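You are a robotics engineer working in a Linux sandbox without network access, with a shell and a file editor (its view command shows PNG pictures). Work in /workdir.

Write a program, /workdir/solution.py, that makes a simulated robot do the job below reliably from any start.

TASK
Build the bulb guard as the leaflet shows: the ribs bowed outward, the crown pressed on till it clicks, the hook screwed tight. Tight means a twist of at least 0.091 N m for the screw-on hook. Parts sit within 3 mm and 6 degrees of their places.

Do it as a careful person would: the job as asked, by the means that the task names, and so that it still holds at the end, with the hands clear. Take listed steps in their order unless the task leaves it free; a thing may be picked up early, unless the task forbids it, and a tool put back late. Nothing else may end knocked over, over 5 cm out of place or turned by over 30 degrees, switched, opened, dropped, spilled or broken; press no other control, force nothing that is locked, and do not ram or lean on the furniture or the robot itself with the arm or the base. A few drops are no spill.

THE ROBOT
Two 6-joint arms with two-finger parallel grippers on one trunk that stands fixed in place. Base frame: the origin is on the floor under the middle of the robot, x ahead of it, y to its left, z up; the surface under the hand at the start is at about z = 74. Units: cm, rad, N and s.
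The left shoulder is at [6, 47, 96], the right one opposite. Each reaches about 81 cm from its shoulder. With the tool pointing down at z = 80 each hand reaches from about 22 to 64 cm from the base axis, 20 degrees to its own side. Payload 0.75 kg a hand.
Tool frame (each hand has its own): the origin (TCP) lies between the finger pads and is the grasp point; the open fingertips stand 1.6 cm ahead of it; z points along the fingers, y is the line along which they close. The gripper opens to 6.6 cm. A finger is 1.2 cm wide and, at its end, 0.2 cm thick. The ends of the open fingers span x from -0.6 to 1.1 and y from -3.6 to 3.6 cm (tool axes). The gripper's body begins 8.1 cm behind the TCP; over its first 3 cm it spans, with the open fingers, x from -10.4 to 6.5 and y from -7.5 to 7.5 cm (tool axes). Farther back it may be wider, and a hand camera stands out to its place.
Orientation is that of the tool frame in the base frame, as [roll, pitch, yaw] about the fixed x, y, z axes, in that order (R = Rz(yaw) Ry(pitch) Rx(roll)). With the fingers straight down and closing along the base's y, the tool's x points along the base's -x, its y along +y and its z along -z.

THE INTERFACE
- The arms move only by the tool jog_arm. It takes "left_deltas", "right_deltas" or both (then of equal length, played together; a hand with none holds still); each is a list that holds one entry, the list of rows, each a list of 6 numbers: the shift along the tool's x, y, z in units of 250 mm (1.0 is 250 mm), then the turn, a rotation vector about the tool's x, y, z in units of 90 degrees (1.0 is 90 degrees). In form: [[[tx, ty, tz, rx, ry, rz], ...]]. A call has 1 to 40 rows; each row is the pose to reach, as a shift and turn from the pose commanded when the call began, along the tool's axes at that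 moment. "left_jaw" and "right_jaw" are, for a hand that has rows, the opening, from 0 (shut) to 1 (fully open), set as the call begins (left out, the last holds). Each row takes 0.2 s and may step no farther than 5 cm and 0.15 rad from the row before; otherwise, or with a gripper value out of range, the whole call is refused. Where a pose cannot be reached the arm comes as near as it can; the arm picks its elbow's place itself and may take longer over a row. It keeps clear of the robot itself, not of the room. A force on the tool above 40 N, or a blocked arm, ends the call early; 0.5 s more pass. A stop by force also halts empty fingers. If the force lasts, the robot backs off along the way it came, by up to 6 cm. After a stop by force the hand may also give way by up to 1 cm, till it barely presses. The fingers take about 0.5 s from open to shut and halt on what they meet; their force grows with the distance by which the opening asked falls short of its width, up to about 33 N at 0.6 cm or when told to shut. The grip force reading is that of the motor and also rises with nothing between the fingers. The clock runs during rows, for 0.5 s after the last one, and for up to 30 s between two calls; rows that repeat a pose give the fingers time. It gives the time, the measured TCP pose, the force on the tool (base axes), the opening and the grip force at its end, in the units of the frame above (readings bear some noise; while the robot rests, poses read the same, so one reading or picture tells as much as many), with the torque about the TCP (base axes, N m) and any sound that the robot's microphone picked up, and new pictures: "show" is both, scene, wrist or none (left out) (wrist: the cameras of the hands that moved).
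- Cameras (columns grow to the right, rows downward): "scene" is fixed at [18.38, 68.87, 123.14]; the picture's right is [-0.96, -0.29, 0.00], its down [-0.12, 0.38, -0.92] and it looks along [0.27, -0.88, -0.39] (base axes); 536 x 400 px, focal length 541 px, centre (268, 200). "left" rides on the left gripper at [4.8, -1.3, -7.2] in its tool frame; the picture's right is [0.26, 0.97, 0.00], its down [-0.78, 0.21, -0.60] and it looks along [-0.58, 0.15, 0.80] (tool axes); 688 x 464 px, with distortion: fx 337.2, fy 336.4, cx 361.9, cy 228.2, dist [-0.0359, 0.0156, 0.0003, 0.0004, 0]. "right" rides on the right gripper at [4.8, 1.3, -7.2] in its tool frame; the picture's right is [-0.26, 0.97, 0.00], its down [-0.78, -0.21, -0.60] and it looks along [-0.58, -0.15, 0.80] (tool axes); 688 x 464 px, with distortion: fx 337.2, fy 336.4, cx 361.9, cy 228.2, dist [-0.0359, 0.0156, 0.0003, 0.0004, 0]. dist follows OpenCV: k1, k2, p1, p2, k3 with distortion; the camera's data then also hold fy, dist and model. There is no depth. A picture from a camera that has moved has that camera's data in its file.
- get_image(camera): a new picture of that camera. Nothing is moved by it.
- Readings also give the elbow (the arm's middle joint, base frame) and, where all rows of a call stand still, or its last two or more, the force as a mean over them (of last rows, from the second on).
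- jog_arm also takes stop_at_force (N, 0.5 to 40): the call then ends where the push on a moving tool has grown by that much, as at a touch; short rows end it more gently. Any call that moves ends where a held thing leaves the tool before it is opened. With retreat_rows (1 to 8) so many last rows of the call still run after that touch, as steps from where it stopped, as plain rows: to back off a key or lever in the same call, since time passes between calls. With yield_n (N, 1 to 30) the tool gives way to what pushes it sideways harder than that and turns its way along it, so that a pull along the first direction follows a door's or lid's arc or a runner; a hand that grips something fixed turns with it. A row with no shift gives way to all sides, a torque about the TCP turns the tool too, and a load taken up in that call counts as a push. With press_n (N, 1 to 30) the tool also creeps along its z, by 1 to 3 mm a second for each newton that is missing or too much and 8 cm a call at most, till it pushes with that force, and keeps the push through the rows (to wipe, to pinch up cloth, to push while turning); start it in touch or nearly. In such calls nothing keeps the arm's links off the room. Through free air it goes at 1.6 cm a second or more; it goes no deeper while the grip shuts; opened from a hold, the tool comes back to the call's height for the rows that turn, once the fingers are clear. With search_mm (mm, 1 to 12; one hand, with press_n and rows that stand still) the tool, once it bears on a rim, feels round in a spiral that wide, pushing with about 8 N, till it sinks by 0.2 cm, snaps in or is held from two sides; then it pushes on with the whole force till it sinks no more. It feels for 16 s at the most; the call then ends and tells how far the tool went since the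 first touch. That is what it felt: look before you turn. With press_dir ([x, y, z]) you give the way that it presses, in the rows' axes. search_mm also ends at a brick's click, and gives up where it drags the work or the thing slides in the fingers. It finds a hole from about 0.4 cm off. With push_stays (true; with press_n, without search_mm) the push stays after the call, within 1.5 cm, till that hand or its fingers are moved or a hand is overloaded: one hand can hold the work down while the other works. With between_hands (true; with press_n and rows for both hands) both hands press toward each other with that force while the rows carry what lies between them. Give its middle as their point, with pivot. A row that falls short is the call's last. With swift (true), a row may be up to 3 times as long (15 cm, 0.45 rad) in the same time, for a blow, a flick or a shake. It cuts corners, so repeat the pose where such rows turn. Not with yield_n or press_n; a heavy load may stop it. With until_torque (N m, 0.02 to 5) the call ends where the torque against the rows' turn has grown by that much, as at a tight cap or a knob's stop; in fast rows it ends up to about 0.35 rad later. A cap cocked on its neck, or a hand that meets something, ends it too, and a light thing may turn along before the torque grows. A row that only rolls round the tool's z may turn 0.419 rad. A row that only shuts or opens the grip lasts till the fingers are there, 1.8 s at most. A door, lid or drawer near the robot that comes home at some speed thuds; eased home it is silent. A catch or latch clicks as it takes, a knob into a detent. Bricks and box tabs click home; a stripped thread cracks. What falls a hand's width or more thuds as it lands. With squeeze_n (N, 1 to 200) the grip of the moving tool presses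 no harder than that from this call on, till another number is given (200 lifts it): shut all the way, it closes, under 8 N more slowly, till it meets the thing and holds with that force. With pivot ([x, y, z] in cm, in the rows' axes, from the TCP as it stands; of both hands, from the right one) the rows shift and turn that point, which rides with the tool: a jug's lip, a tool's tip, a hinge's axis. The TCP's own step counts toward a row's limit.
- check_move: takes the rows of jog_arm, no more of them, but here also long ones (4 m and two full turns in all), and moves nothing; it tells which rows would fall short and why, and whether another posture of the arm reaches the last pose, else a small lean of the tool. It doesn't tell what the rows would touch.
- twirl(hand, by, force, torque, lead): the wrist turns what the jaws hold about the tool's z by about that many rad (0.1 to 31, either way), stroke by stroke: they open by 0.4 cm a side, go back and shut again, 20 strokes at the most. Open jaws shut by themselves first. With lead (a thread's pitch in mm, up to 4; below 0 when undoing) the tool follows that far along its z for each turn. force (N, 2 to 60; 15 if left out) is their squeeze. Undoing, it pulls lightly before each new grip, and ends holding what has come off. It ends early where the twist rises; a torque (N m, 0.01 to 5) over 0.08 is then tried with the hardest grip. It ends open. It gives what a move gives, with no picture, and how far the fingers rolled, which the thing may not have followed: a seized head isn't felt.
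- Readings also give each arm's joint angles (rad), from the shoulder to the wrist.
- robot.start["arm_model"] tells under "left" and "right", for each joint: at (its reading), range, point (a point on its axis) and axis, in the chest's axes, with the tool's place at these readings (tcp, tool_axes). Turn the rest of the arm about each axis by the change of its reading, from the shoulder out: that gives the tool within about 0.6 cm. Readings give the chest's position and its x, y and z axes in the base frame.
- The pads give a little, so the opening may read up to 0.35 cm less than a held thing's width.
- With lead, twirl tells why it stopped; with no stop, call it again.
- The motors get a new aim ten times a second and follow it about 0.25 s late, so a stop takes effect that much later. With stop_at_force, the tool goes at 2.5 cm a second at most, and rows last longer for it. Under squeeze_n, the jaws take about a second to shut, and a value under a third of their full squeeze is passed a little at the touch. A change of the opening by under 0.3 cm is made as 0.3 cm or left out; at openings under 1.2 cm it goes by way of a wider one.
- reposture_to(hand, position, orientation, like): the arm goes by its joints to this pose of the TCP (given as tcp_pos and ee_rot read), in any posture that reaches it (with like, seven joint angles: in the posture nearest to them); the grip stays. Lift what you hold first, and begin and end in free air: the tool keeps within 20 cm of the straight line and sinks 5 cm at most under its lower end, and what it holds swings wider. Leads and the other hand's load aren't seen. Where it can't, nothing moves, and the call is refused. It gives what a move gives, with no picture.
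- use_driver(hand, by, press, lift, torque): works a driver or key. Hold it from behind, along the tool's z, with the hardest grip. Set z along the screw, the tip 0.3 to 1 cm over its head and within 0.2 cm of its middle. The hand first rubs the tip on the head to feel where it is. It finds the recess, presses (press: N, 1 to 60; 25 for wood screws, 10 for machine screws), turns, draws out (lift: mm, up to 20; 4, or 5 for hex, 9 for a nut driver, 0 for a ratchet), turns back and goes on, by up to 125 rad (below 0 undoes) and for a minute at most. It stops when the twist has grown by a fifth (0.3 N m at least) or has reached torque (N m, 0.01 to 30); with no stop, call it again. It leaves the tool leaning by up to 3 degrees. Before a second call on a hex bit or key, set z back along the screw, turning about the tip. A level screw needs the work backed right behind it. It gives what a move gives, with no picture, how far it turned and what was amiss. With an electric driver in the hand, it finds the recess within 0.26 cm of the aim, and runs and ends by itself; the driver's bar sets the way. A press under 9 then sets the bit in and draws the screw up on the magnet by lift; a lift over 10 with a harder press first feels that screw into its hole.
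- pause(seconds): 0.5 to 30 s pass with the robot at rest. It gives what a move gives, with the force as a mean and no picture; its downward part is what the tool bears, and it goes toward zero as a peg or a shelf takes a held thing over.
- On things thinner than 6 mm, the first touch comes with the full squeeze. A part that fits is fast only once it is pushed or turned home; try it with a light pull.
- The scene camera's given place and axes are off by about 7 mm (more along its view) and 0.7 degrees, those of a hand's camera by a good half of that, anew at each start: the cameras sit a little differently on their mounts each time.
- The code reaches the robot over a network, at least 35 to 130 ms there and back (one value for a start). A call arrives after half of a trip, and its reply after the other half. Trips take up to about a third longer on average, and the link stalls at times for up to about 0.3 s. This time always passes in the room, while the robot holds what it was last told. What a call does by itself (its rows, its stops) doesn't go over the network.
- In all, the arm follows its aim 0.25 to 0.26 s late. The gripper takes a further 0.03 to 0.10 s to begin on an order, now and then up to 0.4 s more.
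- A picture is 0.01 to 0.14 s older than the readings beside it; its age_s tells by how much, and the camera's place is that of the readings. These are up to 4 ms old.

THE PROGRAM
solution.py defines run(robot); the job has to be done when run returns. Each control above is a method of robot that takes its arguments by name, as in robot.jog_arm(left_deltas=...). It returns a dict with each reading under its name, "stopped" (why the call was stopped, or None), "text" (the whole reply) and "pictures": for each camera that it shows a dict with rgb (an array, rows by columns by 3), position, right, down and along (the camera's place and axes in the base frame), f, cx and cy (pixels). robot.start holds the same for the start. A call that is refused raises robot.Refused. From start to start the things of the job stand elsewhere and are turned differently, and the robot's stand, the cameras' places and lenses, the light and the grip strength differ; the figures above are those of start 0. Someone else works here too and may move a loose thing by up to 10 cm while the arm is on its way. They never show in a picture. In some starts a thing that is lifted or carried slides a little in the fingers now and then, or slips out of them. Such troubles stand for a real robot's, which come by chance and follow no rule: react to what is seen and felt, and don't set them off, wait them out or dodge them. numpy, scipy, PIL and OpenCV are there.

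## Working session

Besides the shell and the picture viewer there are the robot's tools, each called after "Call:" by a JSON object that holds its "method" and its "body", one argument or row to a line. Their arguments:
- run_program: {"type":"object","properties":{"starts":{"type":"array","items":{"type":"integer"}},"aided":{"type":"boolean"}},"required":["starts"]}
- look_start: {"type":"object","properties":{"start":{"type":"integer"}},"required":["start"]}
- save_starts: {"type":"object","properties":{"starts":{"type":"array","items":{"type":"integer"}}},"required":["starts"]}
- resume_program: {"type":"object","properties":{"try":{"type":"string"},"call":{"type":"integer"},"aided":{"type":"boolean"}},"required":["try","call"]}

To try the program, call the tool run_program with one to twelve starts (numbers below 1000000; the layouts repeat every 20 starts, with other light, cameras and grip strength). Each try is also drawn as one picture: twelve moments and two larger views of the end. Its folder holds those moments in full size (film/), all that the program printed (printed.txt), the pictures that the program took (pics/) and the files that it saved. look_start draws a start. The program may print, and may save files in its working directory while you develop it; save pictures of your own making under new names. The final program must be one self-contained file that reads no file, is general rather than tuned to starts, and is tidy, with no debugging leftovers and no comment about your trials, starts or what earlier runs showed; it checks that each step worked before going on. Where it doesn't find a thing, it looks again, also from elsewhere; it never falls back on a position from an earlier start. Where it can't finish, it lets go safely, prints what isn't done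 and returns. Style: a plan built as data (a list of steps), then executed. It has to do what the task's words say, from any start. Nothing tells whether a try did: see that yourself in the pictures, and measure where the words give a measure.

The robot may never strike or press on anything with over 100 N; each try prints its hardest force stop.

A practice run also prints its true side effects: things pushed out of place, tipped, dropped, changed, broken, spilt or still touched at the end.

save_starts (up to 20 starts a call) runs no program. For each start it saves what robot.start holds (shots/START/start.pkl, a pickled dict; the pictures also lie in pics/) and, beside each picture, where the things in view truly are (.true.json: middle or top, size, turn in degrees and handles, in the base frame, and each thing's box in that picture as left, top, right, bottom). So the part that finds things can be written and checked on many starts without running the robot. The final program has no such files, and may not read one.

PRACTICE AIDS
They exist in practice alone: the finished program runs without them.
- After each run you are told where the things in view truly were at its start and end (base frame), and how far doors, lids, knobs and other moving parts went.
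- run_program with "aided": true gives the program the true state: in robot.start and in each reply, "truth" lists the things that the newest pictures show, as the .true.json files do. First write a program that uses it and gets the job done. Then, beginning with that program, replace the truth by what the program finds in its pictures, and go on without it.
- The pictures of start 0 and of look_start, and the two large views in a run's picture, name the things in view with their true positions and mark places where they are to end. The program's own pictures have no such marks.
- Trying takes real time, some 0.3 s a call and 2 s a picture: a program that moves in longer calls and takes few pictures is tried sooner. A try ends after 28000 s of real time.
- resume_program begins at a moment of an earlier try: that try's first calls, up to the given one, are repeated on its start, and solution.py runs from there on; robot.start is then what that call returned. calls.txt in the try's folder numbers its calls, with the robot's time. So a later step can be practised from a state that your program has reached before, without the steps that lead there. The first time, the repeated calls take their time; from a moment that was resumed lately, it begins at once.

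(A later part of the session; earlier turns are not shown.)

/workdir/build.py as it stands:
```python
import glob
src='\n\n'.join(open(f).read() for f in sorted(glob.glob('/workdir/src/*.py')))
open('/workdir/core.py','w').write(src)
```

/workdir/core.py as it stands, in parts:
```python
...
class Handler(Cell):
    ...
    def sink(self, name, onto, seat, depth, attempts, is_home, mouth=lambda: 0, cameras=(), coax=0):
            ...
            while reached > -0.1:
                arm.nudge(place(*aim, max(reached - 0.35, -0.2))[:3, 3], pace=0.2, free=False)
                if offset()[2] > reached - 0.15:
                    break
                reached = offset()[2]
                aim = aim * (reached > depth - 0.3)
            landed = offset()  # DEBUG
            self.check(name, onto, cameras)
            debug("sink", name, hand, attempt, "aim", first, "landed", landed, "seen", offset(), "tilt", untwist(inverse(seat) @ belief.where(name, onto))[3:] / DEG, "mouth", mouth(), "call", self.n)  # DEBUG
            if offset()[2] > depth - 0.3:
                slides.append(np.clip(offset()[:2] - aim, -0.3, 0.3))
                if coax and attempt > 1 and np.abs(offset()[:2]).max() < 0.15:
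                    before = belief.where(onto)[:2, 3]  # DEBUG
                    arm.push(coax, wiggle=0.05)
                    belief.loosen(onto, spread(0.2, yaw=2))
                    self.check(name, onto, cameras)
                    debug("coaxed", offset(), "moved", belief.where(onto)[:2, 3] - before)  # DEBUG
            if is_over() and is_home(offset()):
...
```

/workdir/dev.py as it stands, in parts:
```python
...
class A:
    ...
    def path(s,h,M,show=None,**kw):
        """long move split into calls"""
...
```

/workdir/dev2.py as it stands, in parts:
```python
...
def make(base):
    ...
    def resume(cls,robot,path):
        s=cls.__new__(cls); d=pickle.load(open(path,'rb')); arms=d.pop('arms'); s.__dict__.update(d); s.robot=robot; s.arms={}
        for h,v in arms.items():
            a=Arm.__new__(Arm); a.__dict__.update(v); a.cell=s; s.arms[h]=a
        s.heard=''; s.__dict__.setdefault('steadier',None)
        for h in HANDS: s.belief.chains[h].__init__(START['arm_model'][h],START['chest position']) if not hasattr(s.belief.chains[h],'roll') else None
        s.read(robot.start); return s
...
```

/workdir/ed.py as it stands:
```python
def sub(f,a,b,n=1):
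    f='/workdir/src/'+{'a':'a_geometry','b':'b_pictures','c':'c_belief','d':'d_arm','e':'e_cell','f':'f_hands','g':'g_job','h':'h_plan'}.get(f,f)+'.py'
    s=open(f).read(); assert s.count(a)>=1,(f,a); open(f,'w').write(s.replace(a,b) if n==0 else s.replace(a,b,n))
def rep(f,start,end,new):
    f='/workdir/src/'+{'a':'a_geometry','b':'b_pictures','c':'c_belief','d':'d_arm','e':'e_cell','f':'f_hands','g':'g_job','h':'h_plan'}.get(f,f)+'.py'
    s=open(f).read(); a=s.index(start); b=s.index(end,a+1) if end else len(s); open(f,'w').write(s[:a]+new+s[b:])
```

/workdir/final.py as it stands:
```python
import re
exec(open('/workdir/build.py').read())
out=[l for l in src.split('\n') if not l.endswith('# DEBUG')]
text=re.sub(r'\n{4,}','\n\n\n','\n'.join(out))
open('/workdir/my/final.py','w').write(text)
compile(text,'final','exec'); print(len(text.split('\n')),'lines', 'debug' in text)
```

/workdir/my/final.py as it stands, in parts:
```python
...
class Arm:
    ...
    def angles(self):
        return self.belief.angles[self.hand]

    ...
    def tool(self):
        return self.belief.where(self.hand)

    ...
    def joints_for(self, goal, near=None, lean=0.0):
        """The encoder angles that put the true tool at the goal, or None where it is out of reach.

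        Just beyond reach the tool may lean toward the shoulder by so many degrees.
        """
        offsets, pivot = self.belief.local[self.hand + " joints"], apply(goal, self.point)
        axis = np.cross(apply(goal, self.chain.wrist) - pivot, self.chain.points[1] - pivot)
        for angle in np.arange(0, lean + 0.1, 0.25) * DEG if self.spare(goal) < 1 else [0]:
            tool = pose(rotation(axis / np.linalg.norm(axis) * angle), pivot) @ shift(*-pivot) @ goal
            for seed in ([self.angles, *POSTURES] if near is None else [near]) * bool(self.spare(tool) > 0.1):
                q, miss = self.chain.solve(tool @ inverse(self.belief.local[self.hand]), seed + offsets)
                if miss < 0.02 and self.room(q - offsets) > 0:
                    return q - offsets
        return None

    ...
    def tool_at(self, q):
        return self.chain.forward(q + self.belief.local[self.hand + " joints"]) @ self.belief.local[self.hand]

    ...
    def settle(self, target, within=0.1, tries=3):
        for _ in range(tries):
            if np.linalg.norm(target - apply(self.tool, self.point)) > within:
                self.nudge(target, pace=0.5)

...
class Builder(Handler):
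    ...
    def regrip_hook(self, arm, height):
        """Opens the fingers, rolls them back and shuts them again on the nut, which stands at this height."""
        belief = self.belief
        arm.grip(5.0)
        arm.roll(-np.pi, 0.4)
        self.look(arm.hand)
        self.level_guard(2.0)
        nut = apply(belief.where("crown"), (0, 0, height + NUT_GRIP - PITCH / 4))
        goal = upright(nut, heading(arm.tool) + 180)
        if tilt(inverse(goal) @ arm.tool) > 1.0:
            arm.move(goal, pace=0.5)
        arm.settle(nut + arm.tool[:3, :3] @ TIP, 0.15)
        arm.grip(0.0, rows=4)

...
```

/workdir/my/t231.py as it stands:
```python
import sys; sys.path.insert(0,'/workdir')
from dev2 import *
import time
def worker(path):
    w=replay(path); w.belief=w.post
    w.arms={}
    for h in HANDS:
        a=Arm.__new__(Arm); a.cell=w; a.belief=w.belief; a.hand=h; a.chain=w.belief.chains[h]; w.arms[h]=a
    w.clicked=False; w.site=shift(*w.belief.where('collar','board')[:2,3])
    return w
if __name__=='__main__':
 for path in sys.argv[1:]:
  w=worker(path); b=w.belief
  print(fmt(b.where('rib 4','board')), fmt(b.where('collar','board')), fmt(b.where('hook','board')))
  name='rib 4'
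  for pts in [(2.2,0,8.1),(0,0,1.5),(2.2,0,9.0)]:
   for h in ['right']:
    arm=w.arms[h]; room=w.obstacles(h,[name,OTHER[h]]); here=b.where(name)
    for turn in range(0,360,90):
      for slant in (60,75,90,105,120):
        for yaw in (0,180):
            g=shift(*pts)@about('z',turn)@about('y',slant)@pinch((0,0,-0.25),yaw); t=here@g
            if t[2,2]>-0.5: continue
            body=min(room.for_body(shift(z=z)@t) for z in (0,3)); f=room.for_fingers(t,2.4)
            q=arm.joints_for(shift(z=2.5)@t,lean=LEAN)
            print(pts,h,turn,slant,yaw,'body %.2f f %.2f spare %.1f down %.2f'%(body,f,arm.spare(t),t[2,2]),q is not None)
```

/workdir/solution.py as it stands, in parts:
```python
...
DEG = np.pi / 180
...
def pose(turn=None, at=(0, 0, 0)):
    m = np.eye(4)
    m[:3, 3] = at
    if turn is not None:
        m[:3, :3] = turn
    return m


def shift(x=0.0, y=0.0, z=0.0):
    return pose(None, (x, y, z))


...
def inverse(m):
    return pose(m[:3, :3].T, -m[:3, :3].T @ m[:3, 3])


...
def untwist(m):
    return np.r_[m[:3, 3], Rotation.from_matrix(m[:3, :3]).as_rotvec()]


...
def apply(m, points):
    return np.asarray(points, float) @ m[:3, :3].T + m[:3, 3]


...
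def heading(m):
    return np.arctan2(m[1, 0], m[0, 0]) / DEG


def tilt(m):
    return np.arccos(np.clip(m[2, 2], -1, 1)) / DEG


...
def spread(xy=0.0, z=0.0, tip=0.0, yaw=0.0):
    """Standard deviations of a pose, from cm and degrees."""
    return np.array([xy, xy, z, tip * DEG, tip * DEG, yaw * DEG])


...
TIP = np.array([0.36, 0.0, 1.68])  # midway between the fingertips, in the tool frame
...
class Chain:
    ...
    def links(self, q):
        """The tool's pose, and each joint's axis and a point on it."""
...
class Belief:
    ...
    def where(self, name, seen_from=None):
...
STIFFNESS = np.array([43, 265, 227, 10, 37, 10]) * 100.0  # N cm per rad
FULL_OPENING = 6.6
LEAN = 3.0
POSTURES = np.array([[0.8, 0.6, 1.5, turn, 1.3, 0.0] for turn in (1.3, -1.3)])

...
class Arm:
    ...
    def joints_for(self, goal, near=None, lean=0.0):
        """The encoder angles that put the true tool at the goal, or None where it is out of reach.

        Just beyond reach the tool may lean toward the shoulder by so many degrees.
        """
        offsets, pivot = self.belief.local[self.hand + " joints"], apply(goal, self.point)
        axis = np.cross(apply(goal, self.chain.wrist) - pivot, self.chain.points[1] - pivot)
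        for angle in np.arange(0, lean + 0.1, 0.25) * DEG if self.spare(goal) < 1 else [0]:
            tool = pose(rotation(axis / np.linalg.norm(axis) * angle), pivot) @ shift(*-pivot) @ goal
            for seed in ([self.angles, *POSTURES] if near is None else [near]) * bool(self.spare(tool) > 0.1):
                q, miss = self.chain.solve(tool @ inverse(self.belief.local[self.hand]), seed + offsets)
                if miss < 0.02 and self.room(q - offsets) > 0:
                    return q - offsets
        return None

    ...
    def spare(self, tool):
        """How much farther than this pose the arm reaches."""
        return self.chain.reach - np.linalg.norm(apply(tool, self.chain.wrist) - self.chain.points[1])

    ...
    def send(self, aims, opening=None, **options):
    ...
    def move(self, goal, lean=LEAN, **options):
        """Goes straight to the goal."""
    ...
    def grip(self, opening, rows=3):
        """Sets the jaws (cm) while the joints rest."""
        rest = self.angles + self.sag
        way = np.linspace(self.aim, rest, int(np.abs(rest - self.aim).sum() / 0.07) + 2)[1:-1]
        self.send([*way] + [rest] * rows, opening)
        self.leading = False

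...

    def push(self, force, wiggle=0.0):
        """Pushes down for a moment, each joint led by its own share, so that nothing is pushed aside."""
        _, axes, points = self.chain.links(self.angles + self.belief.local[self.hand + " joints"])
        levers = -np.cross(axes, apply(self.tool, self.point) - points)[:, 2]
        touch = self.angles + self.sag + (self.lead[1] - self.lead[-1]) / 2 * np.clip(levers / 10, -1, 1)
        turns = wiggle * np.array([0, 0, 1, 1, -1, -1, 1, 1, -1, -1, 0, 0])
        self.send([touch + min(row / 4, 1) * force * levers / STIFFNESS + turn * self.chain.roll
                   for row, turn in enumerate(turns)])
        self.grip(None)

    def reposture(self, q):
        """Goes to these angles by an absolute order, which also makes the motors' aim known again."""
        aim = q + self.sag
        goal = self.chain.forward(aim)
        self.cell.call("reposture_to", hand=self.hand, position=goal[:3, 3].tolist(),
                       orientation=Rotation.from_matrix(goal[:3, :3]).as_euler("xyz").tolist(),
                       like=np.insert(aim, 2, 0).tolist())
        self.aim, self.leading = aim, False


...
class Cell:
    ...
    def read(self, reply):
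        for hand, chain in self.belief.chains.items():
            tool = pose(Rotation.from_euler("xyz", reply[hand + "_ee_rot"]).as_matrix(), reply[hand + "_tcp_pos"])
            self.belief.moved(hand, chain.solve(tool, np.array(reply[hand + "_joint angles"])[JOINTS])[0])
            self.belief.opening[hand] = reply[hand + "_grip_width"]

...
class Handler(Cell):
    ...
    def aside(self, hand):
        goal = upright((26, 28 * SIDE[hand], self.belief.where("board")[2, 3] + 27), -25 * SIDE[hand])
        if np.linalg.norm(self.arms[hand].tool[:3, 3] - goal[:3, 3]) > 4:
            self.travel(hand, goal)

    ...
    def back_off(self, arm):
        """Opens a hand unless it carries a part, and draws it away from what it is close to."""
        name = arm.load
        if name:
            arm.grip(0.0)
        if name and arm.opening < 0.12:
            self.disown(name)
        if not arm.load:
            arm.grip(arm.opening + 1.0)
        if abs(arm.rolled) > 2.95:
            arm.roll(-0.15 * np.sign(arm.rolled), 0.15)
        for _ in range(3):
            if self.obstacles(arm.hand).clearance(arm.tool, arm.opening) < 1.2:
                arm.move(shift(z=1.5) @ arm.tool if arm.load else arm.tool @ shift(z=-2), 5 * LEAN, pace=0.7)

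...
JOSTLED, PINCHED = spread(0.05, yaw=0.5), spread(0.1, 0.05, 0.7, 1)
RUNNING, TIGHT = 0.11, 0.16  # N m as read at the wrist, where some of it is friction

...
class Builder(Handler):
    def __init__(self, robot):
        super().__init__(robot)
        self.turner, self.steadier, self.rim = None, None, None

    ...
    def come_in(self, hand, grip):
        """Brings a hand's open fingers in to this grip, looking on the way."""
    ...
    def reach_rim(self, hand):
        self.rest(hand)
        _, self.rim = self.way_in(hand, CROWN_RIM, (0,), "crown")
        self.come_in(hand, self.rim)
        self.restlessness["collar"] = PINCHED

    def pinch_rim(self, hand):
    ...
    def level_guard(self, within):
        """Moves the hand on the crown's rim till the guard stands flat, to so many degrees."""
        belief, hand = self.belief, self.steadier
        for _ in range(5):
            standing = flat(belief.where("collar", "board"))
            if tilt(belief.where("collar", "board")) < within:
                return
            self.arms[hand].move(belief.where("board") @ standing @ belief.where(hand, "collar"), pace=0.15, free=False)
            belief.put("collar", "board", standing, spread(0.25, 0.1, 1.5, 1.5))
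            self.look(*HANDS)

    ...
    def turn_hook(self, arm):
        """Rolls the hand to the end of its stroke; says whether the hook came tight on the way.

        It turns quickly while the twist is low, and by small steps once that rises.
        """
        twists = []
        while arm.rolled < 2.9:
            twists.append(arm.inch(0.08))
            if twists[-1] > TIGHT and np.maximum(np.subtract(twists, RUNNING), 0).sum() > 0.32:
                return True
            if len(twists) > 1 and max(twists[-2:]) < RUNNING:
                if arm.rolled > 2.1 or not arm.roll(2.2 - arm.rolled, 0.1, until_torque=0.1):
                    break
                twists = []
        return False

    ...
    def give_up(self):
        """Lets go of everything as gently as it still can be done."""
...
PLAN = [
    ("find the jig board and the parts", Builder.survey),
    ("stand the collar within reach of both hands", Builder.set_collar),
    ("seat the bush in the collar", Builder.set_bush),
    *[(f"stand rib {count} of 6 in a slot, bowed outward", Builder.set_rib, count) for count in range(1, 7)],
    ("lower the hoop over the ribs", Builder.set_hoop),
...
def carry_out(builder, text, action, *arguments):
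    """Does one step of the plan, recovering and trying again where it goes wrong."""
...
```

```bash
cd /workdir; cat > my/e80.py <<'EOF'
from ed import *
# a push that can stay on
rep('d','    def push(self, force, wiggle=0.0):','    def reposture(self, q):','''    def bearing(self, force):
        """The aim that pushes the hand down, each joint led by its own share, so that nothing is pushed aside."""
        _, axes, points = self.chain.links(self.angles + self.belief.local[self.hand + " joints"])
        levers = -np.cross(axes, apply(self.tool, self.point) - points)[:, 2]
        friction = (self.lead[1] - self.lead[-1]) / 2 * np.clip(levers / 10, -1, 1)
        return self.angles + self.sag + friction + force * levers / STIFFNESS

    def push(self, force, wiggle=0.0):
        """Pushes down for a moment."""
        turns = wiggle * np.array([0, 0, 1, 1, -1, -1, 1, 1, -1, -1, 0, 0])
        self.send([self.bearing(min(row / 4, 1) * force) + turn * self.chain.roll for row, turn in enumerate(turns)])
        self.grip(None)

''')
sub('d','LEAN = 3.0\n','LEAN, ESCAPE = 3.0, 15.0  # degrees by which a tool may lean to reach a goal, and to get clear\n')
sub('d','if self.spare(goal) < 1 else [0]:','if self.spare(goal) < 1 or lean == ESCAPE else [0]:')
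sub('f','5 * LEAN','ESCAPE',0); sub('g','5 * LEAN','ESCAPE',0)
sub('g','self.turner, self.steadier, self.rim = None, None, None','self.turner, self.steadier, self.rim, self.facing = None, None, None, None')
sub('g','''        self.come_in(hand, self.rim)
''','''        self.come_in(hand, self.rim)
        self.facing = (self.belief.where("collar") @ self.rim)[:3, :3]
''')
sub('g','''            self.arms[hand].move(belief.where("board") @ standing @ belief.where(hand, "collar"), pace=0.15, free=False)
''','''            tips = apply(belief.where("board") @ standing @ belief.where(hand, "collar"), TIP)
            self.arms[hand].move(pose(self.facing, tips) @ shift(*-TIP), ESCAPE, pace=0.15, free=False)
''')
sub('g','''        It turns quickly while the twist is low, and by small steps once that rises.
        """
        twists = []
''','''        It turns quickly while the twist is low, and by small steps once that rises. All the while it bears down
        a little, or the thread would lift the guard off the board.
        """
        arm.send([arm.bearing(BEAR)] * 2)
        twists = []
''')
sub('g','RUNNING, TIGHT =','BEAR = 1.5\nRUNNING, TIGHT =')
sub('g','''"call", self.n)  # DEBUG
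            if tilt(belief.where("collar", "board")) < within:''','''"at", belief.where("collar")[:2, 3], "yaw", round(heading(belief.where("collar"))), "hand", belief.where(hand, "collar")[2, 2:], "call", self.n)  # DEBUG
            if tilt(belief.where("collar", "board")) < within:''')
sub('g',' belief.local["hoop"][:2, 3], "at"',' "at"')
EOF
PYTHONPATH=/workdir python3 my/e80.py && python3 build.py && cat > my/r80.py <<'EOF'
import sys,time; sys.path.insert(0,'/workdir')
from dev2 import *
RUN='065_start235'
BEAR=1.5
def run(robot):
    core.BEAR=BEAR
    w=make(Builder).resume(robot,'/workdir/runs/%s/mark_12.pkl'%RUN)
    w.facing=(w.belief.where("collar") @ w.rim)[:3, :3]
    w.keep=False
    for k,step in enumerate(PLAN[:15]):
        if k<=12: continue
        ok=carry_out(w,*step)
        if not ok: print('FAILED',step[0]); w.give_up(); break
    print(''.join(l[:170]+'\n' for l in open('debug.txt').read().split('\n') if l.startswith(('level','regrip','twists'))))
EOF
cp my/r80.py solution.py; head -3 dbg.py
```

```text
from core import *
COL={WOOD:(255,0,255),BLOCK:(0,255,255),ORANGE:(0,255,0),GREY:(255,0,0),BLACK:(0,255,255),FINGER:(255,255,0),HOLE:(0,255,255),INK:(0,0,255)}
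def overlay(b,pic,z=1,crop=None,without=()):
```

Call:
{"method": "resume_program", "body": {
  "try": "065_start235",
  "call": 621
}}

```text
start 235: the program ran to its end; ended at 1535 s after 192 calls; force stops 0; side effects: none; picture: runs/072_start235/film.png
truly, at the start (base frame, cm): guard collar middle [44.6, -9.1, 76.9], turned -89.0 degrees; holder bush middle [36.7, 3.8, 77.3], turned -89.0 degrees; curved guard rib middle [39.8, 11.3, 82.9], turned 1.0 degrees; curved guard rib middle [39.6, 17.5, 82.9], turned 1.0 degrees; curved guard rib middle [39.5, 23.7, 82.9], turned 1.0 degrees; curved guard rib middle [39.8, -29.7, 82.9], turned 1.0 degrees; curved guard rib middle [39.9, -35.9, 82.9], turned 1.0 degrees; curved guard rib middle [40.1, -42.1, 82.9], turned 1.0 degrees; guard hoop middle [51.6, 10.1, 76.8], turned -89.0 degrees; guard crown middle [53.5, -25.8, 77.7], turned -89.0 degrees; screw-on hook middle [37.9, -21.8, 78.9], turned -89.0 degrees; bulb guard jig board middle [44.6, -9.1, 75.6], turned -89.0 degrees; bulb guard leaflet middle [74.2, -10.6, 87.3], turned -90.0 degrees
truly, at the end (base frame, cm): guard collar middle [38.2, 1.7, 76.9], turned -86.0 degrees; holder bush middle [38.1, 1.7, 77.7], turned 3.0 degrees; curved guard rib middle [41.8, 4.1, 83.2], turned 32.0 degrees; curved guard rib middle [37.8, 6.0, 83.2], turned 94.0 degrees; curved guard rib middle [34.2, 3.6, 83.2], turned 155.0 degrees; curved guard rib middle [42.0, -0.3, 83.2], turned -29.0 degrees; curved guard rib middle [38.4, -2.7, 83.2], turned -88.0 degrees; curved guard rib middle [34.5, -0.7, 83.2], turned -145.0 degrees; guard hoop middle [38.1, 1.7, 83.8], turned -146.0 degrees; guard crown middle [38.2, 1.7, 90.8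], turned -117.0 degrees; screw-on hook middle [38.2, 1.7, 94.3], turned 17.0 degrees; bulb guard jig board middle [44.6, -9.1, 75.6], turned -89.0 degrees
 -0.  ]
twists [0.02 0.03] -0.78
level [ 0.    0.    0.15  2.25 -0.87  0.02] at [35.97 -0.41] yaw -27 hand [ 0.01 13.57] call 677
level [ 0.    0.    0.1   1.73  0.28 -0.  ] at [36.21 -0.25] yaw -25 hand [ 0.02 13.65] call 681
regrip [ 0.28 -0.47  0.38 -0.68  1.18 -0.01]
twists [0.   0.05] -0.78
level [ 0.    0.    0.13  2.3  -0.48  0.01] at [36.41 -0.23] yaw -25 hand [ 0.03 13.66] call 691
level [ 0.    0.    0.08  1.58 -0.01  0.  ] at [36.67 -0.07] yaw -24 hand [ 0.02 13.65] call 695
regrip [-0.   -0.44 -0.01 -0.12  0.38 -0.  ]
twists [0.06 0.  ] -0.78
level [ 0.    0.    0.1   1.72 -0.08  0.  ] at [36.74 -0.05] yaw -24 hand [ 0.02 13.68] call 705
regrip [ 0.18  0.13 -0.17 -1.02  1.36 -0.01]
twists [0.01 0.02] -0.77
level [ 0.    0.    0.11  1.81 -0.27  0.  ] at [36.77 -0.06] yaw -24 hand [ 0.02 13.69] call 715
regrip [ 0.16  0.14 -0.09 -0.22  0.27 -0.  ]
twists [0.02 0.05] -0.79
level [ 0.    0.    0.14  2.31 -0.51  0.01] at [36.86 -0.03] yaw -24 hand [ 0.03 13.67] call 725
level [ 0.    0.    0.09  1.53 -0.23  0.  ] at [37.    0.17] yaw -24 hand [ 0.02 13.65] call 729
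regrip [-0.1  -0.39 -0.17  0.13  0.57  0.  ]
twists [-0.    0.01] -0.78
level [ 0.    0.    0.12  2.17 -0.39  0.01] at [37.06  0.24] yaw -24 hand [ 0.03 13.66] call 739
level [ 0.    0.    0.12  1.75 -0.08  0.  ] at [37.24  0.48] yaw -25 hand [ 0.03 13.64] call 743
regrip [-0.14 -0.34  0.   -0.26  1.29 -0.  ]
twists [0.06 0.04] -0.77
level [ 0.    0.    0.14  2.15 -0.48  0.01] at [37.26  0.51] yaw -24 hand [ 0.03 13.65] call 753
level [ 0.    0.    0.14  2.16 -0.21  0.  ] at [37.41  0.74] yaw -25 hand [ 0.03 13.65] call 757
level [ 0.    0.    0.14  2.21 -0.13  0.  ] at [37.65  1.03] yaw -25 hand [ 0.03 13.67] call 761
level [ 0.    0.    0.14  2.21  0.18 -0.  ] at [37.85  1.36] yaw -25 hand [ 0.04 13.67] call 765
level [ 0.    0.    0.1   1.44  0.2  -0.  ] at [37.92  1.54] yaw -25 hand [ 0.02 13.69] call 769
regrip [-0.62 -1.22 -0.31 -0.15  0.67 -0.  ]
twists [0.01 0.  ] -0.78
twists [0.16 0.17 0.21 0.17 0.17]
level [ 0.    0.    0.22  2.91 -0.28  0.01] at [37.97  1.71] yaw -27 hand [ 0.05 13.67] call 788
level [ 0.    0.    0.09  1.29 -0.07  0.  ] at [38.    1.71] yaw -27 hand [ 0.02 13.7 ] call 792
level [ 0.    0.    0.05  0.79 -0.    0.  ] at [37.97  1.7 ] yaw -27 hand [ 0.02 13.7 ] call 796
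level [ 0.    0.    0.06  0.81 -0.11  0.  ] at [37.97  1.69] yaw -27 hand [ 0.02 13.7 ] call 800
level [ 0.    0.    0.05  0.79 -0.06  0.  ] at [37.95  1.68] yaw -27 hand [ 0.02 13.7 ] call 804
```

```bash
cd /workdir; head -8 runs/072_start235/printed.txt; cat > my/e81.py <<'EOF'
from ed import *
sub('g','self.turner, self.steadier, self.rim, self.facing = None, None, None, None','self.turner, self.steadier, self.rim = None, None, None')
sub('g','''        self.facing = (self.belief.where("collar") @ self.rim)[:3, :3]
''','')
sub('g','''            tips = apply(belief.where("board") @ standing @ belief.where(hand, "collar"), TIP)
            self.arms[hand].move(pose(self.facing, tips) @ shift(*-TIP), ESCAPE, pace=0.15, free=False)
''','''            goal = belief.where("board") @ standing @ belief.where(hand, "collar")
            self.arms[hand].move(goal, ESCAPE, pace=0.15, free=False)
''')
sub('g','"hand", belief.where(hand, "collar")[2, 2:]','"pitch", np.arcsin([belief.where(hand, "collar")[2, 2], belief.where(hand, "board")[2, 2]]) / DEG')
sub('g','untwist(inverse(standing) @ belief.where("collar", "board")) / spread(1, 1, 1, 1), "at"','(untwist(inverse(standing) @ belief.where("collar", "board")) / spread(1, 1, 1, 1))[2:5], "at"')
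EOF
PYTHONPATH=/workdir python3 my/e81.py && python3 build.py && sed -i '/w.facing/d' my/r80.py && sed -i "s/^    print(''.join.*/    open('short.txt','w').write(''.join(l[:170]+'\\\\n' for l in open('debug.txt').read().split('\\\\n') if l.startswith(('level','regrip','twists'))))/" my/r80.py && cp my/r80.py solution.py; tail -2 solution.py
```

```text
   call 776 jog_arm stopped in row 17 (right hand): the torque grew by the amount asked; c=m {}
twists [0.16 0.17 0.21 0.17 0.17]
strokes 10 2.39
level [ 0.    0.   -0.    0.82 -0.45  0.  ] at [35.49 -0.65] yaw -26 hand [-0.01 13.64] call 630
regrip [-0.03 -0.01 -0.32 -0.65  3.69 -0.02]
twists [-0.  0.] -0.43
level [ 0.    0.    0.05  1.37 -0.35  0.  ] at [35.59 -0.57] yaw -26 hand [-0.01 13.6 ] call 643
regrip [ 0.01  0.04 -0.25 -0.64  0.45 -0.  ]
        if not ok: print('FAILED',step[0]); w.give_up(); break
    open('short.txt','w').write(''.join(l[:170]+'\n' for l in open('debug.txt').read().split('\n') if l.startswith(('level','regrip','twists'))))
```

Call:
{"method": "resume_program", "body": {
  "try": "065_start235",
  "call": 621
}}

```text
start 235: the program ran to its end; ended at 1474 s after 152 calls; force stops 0; side effects: none; picture: runs/073_start235/film.png
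truly, at the start (base frame, cm): guard collar middle [44.6, -9.1, 76.9], turned -89.0 degrees; holder bush middle [36.7, 3.8, 77.3], turned -89.0 degrees; curved guard rib middle [39.8, 11.3, 82.9], turned 1.0 degrees; curved guard rib middle [39.6, 17.5, 82.9], turned 1.0 degrees; curved guard rib middle [39.5, 23.7, 82.9], turned 1.0 degrees; curved guard rib middle [39.8, -29.7, 82.9], turned 1.0 degrees; curved guard rib middle [39.9, -35.9, 82.9], turned 1.0 degrees; curved guard rib middle [40.1, -42.1, 82.9], turned 1.0 degrees; guard hoop middle [51.6, 10.1, 76.8], turned -89.0 degrees; guard crown middle [53.5, -25.8, 77.7], turned -89.0 degrees; screw-on hook middle [37.9, -21.8, 78.9], turned -89.0 degrees; bulb guard jig board middle [44.6, -9.1, 75.6], turned -89.0 degrees; bulb guard leaflet middle [74.2, -10.6, 87.3], turned -90.0 degrees
truly, at the end (base frame, cm): guard collar middle [36.2, -0.2, 76.9], turned -97.0 degrees; holder bush middle [36.2, -0.2, 77.7], turned -6.0 degrees; curved guard rib middle [40.2, 1.5, 83.2], turned 22.0 degrees; curved guard rib middle [36.7, 4.2, 83.2], turned 84.0 degrees; curved guard rib middle [32.7, 2.4, 83.2], turned 145.0 degrees; curved guard rib middle [39.7, -2.8, 83.2], turned -39.0 degrees; curved guard rib middle [35.7, -4.5, 83.2], turned -97.0 degrees; curved guard rib middle [32.3, -1.9, 83.2], turned -156.0 degrees; guard hoop middle [36.3, -0.1, 83.8], turned -155.0 degrees; guard crown middle [36.2, -0.2, 90.8], turned -127.0 degrees; screw-on hook middle [36.3, -0.2, 94.3], turned 7.0 degrees; bulb guard jig board middle [44.6, -9.1, 75.6], turned -89.0 degrees
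   call 752 jog_arm stopped in row 18 (right hand): the torque grew by the amount asked; c=m {}
twists [0.17 0.17 0.17 0.2  0.25]
strokes 10 2.34
```

```bash
cd /workdir; cat runs/073_start235/short.txt | grep -v "^twists \[[ 0-9.-]*\] "
```

```text
level [-0.01  0.72 -0.44] at [35.48 -0.67] yaw -26 pitch [-0.64 -1.36] call 630
regrip [ 0.08  0.08 -0.3  -0.92  4.02 -0.03]
level [ 0.02  1.1  -0.33] at [35.49 -0.61] yaw -26 pitch [-0.57 -1.68] call 642
regrip [ 0.19  0.1  -0.12 -0.39  0.5  -0.  ]
level [ 0.07  1.63 -0.4 ] at [35.56 -0.52] yaw -26 pitch [ 0.05 -1.58] call 652
regrip [ 0.16  0.04  0.   -0.78  0.75 -0.01]
level [ 0.1   1.85 -0.5 ] at [35.61 -0.5 ] yaw -26 pitch [ 0.26 -1.59] call 662
regrip [ 0.21  0.02 -0.14 -0.29  0.52 -0.  ]
level [ 0.11  1.85 -0.45] at [35.6 -0.5] yaw -26 pitch [ 0.13 -1.72] call 674
regrip [ 0.17  0.05 -0.16 -0.57  0.9  -0.  ]
level [ 0.12  1.96 -0.41] at [35.57 -0.49] yaw -26 pitch [ 0.22 -1.74] call 685
regrip [ 0.18  0.05 -0.18 -0.34  0.27 -0.  ]
level [ 0.13  2.13 -0.59] at [35.59 -0.49] yaw -26 pitch [ 0.5  -1.63] call 695
level [ 0.05  1.15 -0.3 ] at [35.76 -0.46] yaw -26 pitch [ 1.14 -0.02] call 699
regrip [ 0.14 -0.47  0.1  -0.38  0.78 -0.  ]
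level [ 0.07  1.37 -0.32] at [35.78 -0.44] yaw -27 pitch [ 1.04 -0.33] call 709
regrip [ 0.01 -0.04 -0.1  -0.63  1.12 -0.01]
level [ 0.09  1.72 -0.73] at [35.82 -0.46] yaw -27 pitch [ 1.38 -0.33] call 719
regrip [ 0.1  -0.04 -0.14  0.15  0.26  0.  ]
level [ 0.11  2.02 -0.64] at [35.75 -0.47] yaw -27 pitch [ 1.81 -0.21] call 731
level [ 0.05  1.02 -0.19] at [35.92 -0.37] yaw -27 pitch [2.32 1.3 ] call 735
regrip [ 0.06 -0.6  -0.5   0.66  0.57  0.  ]
level [ 0.09  1.84 -0.3 ] at [36.05 -0.3 ] yaw -28 pitch [2.9  1.07] call 746
regrip [ 0.08 -0.09  0.08 -0.44  1.89 -0.01]
twists [0.17 0.17 0.17 0.2  0.25]
level [ 0.17  2.49 -0.98] at [35.87  0.  ] yaw -29 pitch [3.83 1.38] call 764
level [ 0.01  0.02 -0.16] at [36.03 -0.19] yaw -35 pitch [3.69 3.69] call 768
```

```bash
cd /workdir; cat > my/e82.py <<'EOF'
from ed import *
sub('g','BEAR = 1.5\n','')
sub('g','arm.bearing(BEAR)','arm.bearing(2.0)')
sub('g','''            arm.move(goal, pace=0.5)
        arm.settle(nut''','''            arm.move(goal, 2 * LEAN, pace=0.5)
        arm.settle(nut''')
sub('d','''        Just beyond reach the tool may lean toward the shoulder by so many degrees.''','''        Just beyond reach, and wherever it has to get clear, the tool may lean toward the shoulder by so many degrees.''')
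EOF
PYTHONPATH=/workdir python3 my/e82.py && python3 build.py && cat > my/t82.py <<'EOF'
import sys; sys.path.insert(0,'/workdir'); sys.path.insert(0,'/workdir/my')
from t231 import *
import glob
w=worker(sorted(glob.glob('runs/065_start235/l*.pkl'))[-1]); b=w.belief
for hand,q in (('left',[0.56,1.14,1.11,1.75,1.7,2.45]),('right',[0.48,1.16,1.12,1.78,1.91,2.48]),('right',[0.48,1.19,1.12,1.78,1.91,2.48])):
    arm=w.arms[hand]; b.angles[hand]=np.array(q)
    arm.follow=lambda path,**k: print(hand,np.array(path).round(2)[[0,-1]],[round(tilt(inverse(arm.tool)@arm.tool_at(p)),1) for p in path])
    try: arm.move(arm.tool@shift(z=-5.5),ESCAPE)
    except Trouble as t: print(t)
EOF
python3 my/t82.py; python3 final.py && cp my/final.py solution.py && cp my/final.py my/final_074.py; awk 'length>120' my/final.py; python3 my/unused.py
```

```text
left [[0.53 1.15 1.1  1.73 1.72 2.45]
 [0.46 1.16 1.11 1.7  1.75 2.44]] [np.float64(0.0), np.float64(0.0), np.float64(0.8), np.float64(1.8)]
right [[0.45 1.16 1.14 1.77 1.91 2.47]
 [0.37 1.16 1.19 1.75 1.9  2.44]] [np.float64(1.5), np.float64(3.0), np.float64(4.8), np.float64(6.5)]
right [[0.45 1.16 1.2  1.78 1.88 2.44]
 [0.37 1.16 1.25 1.75 1.87 2.41]] [np.float64(3.7), np.float64(5.5), np.float64(7.2), np.float64(9.0)]
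2192 lines False
undefined set()
```

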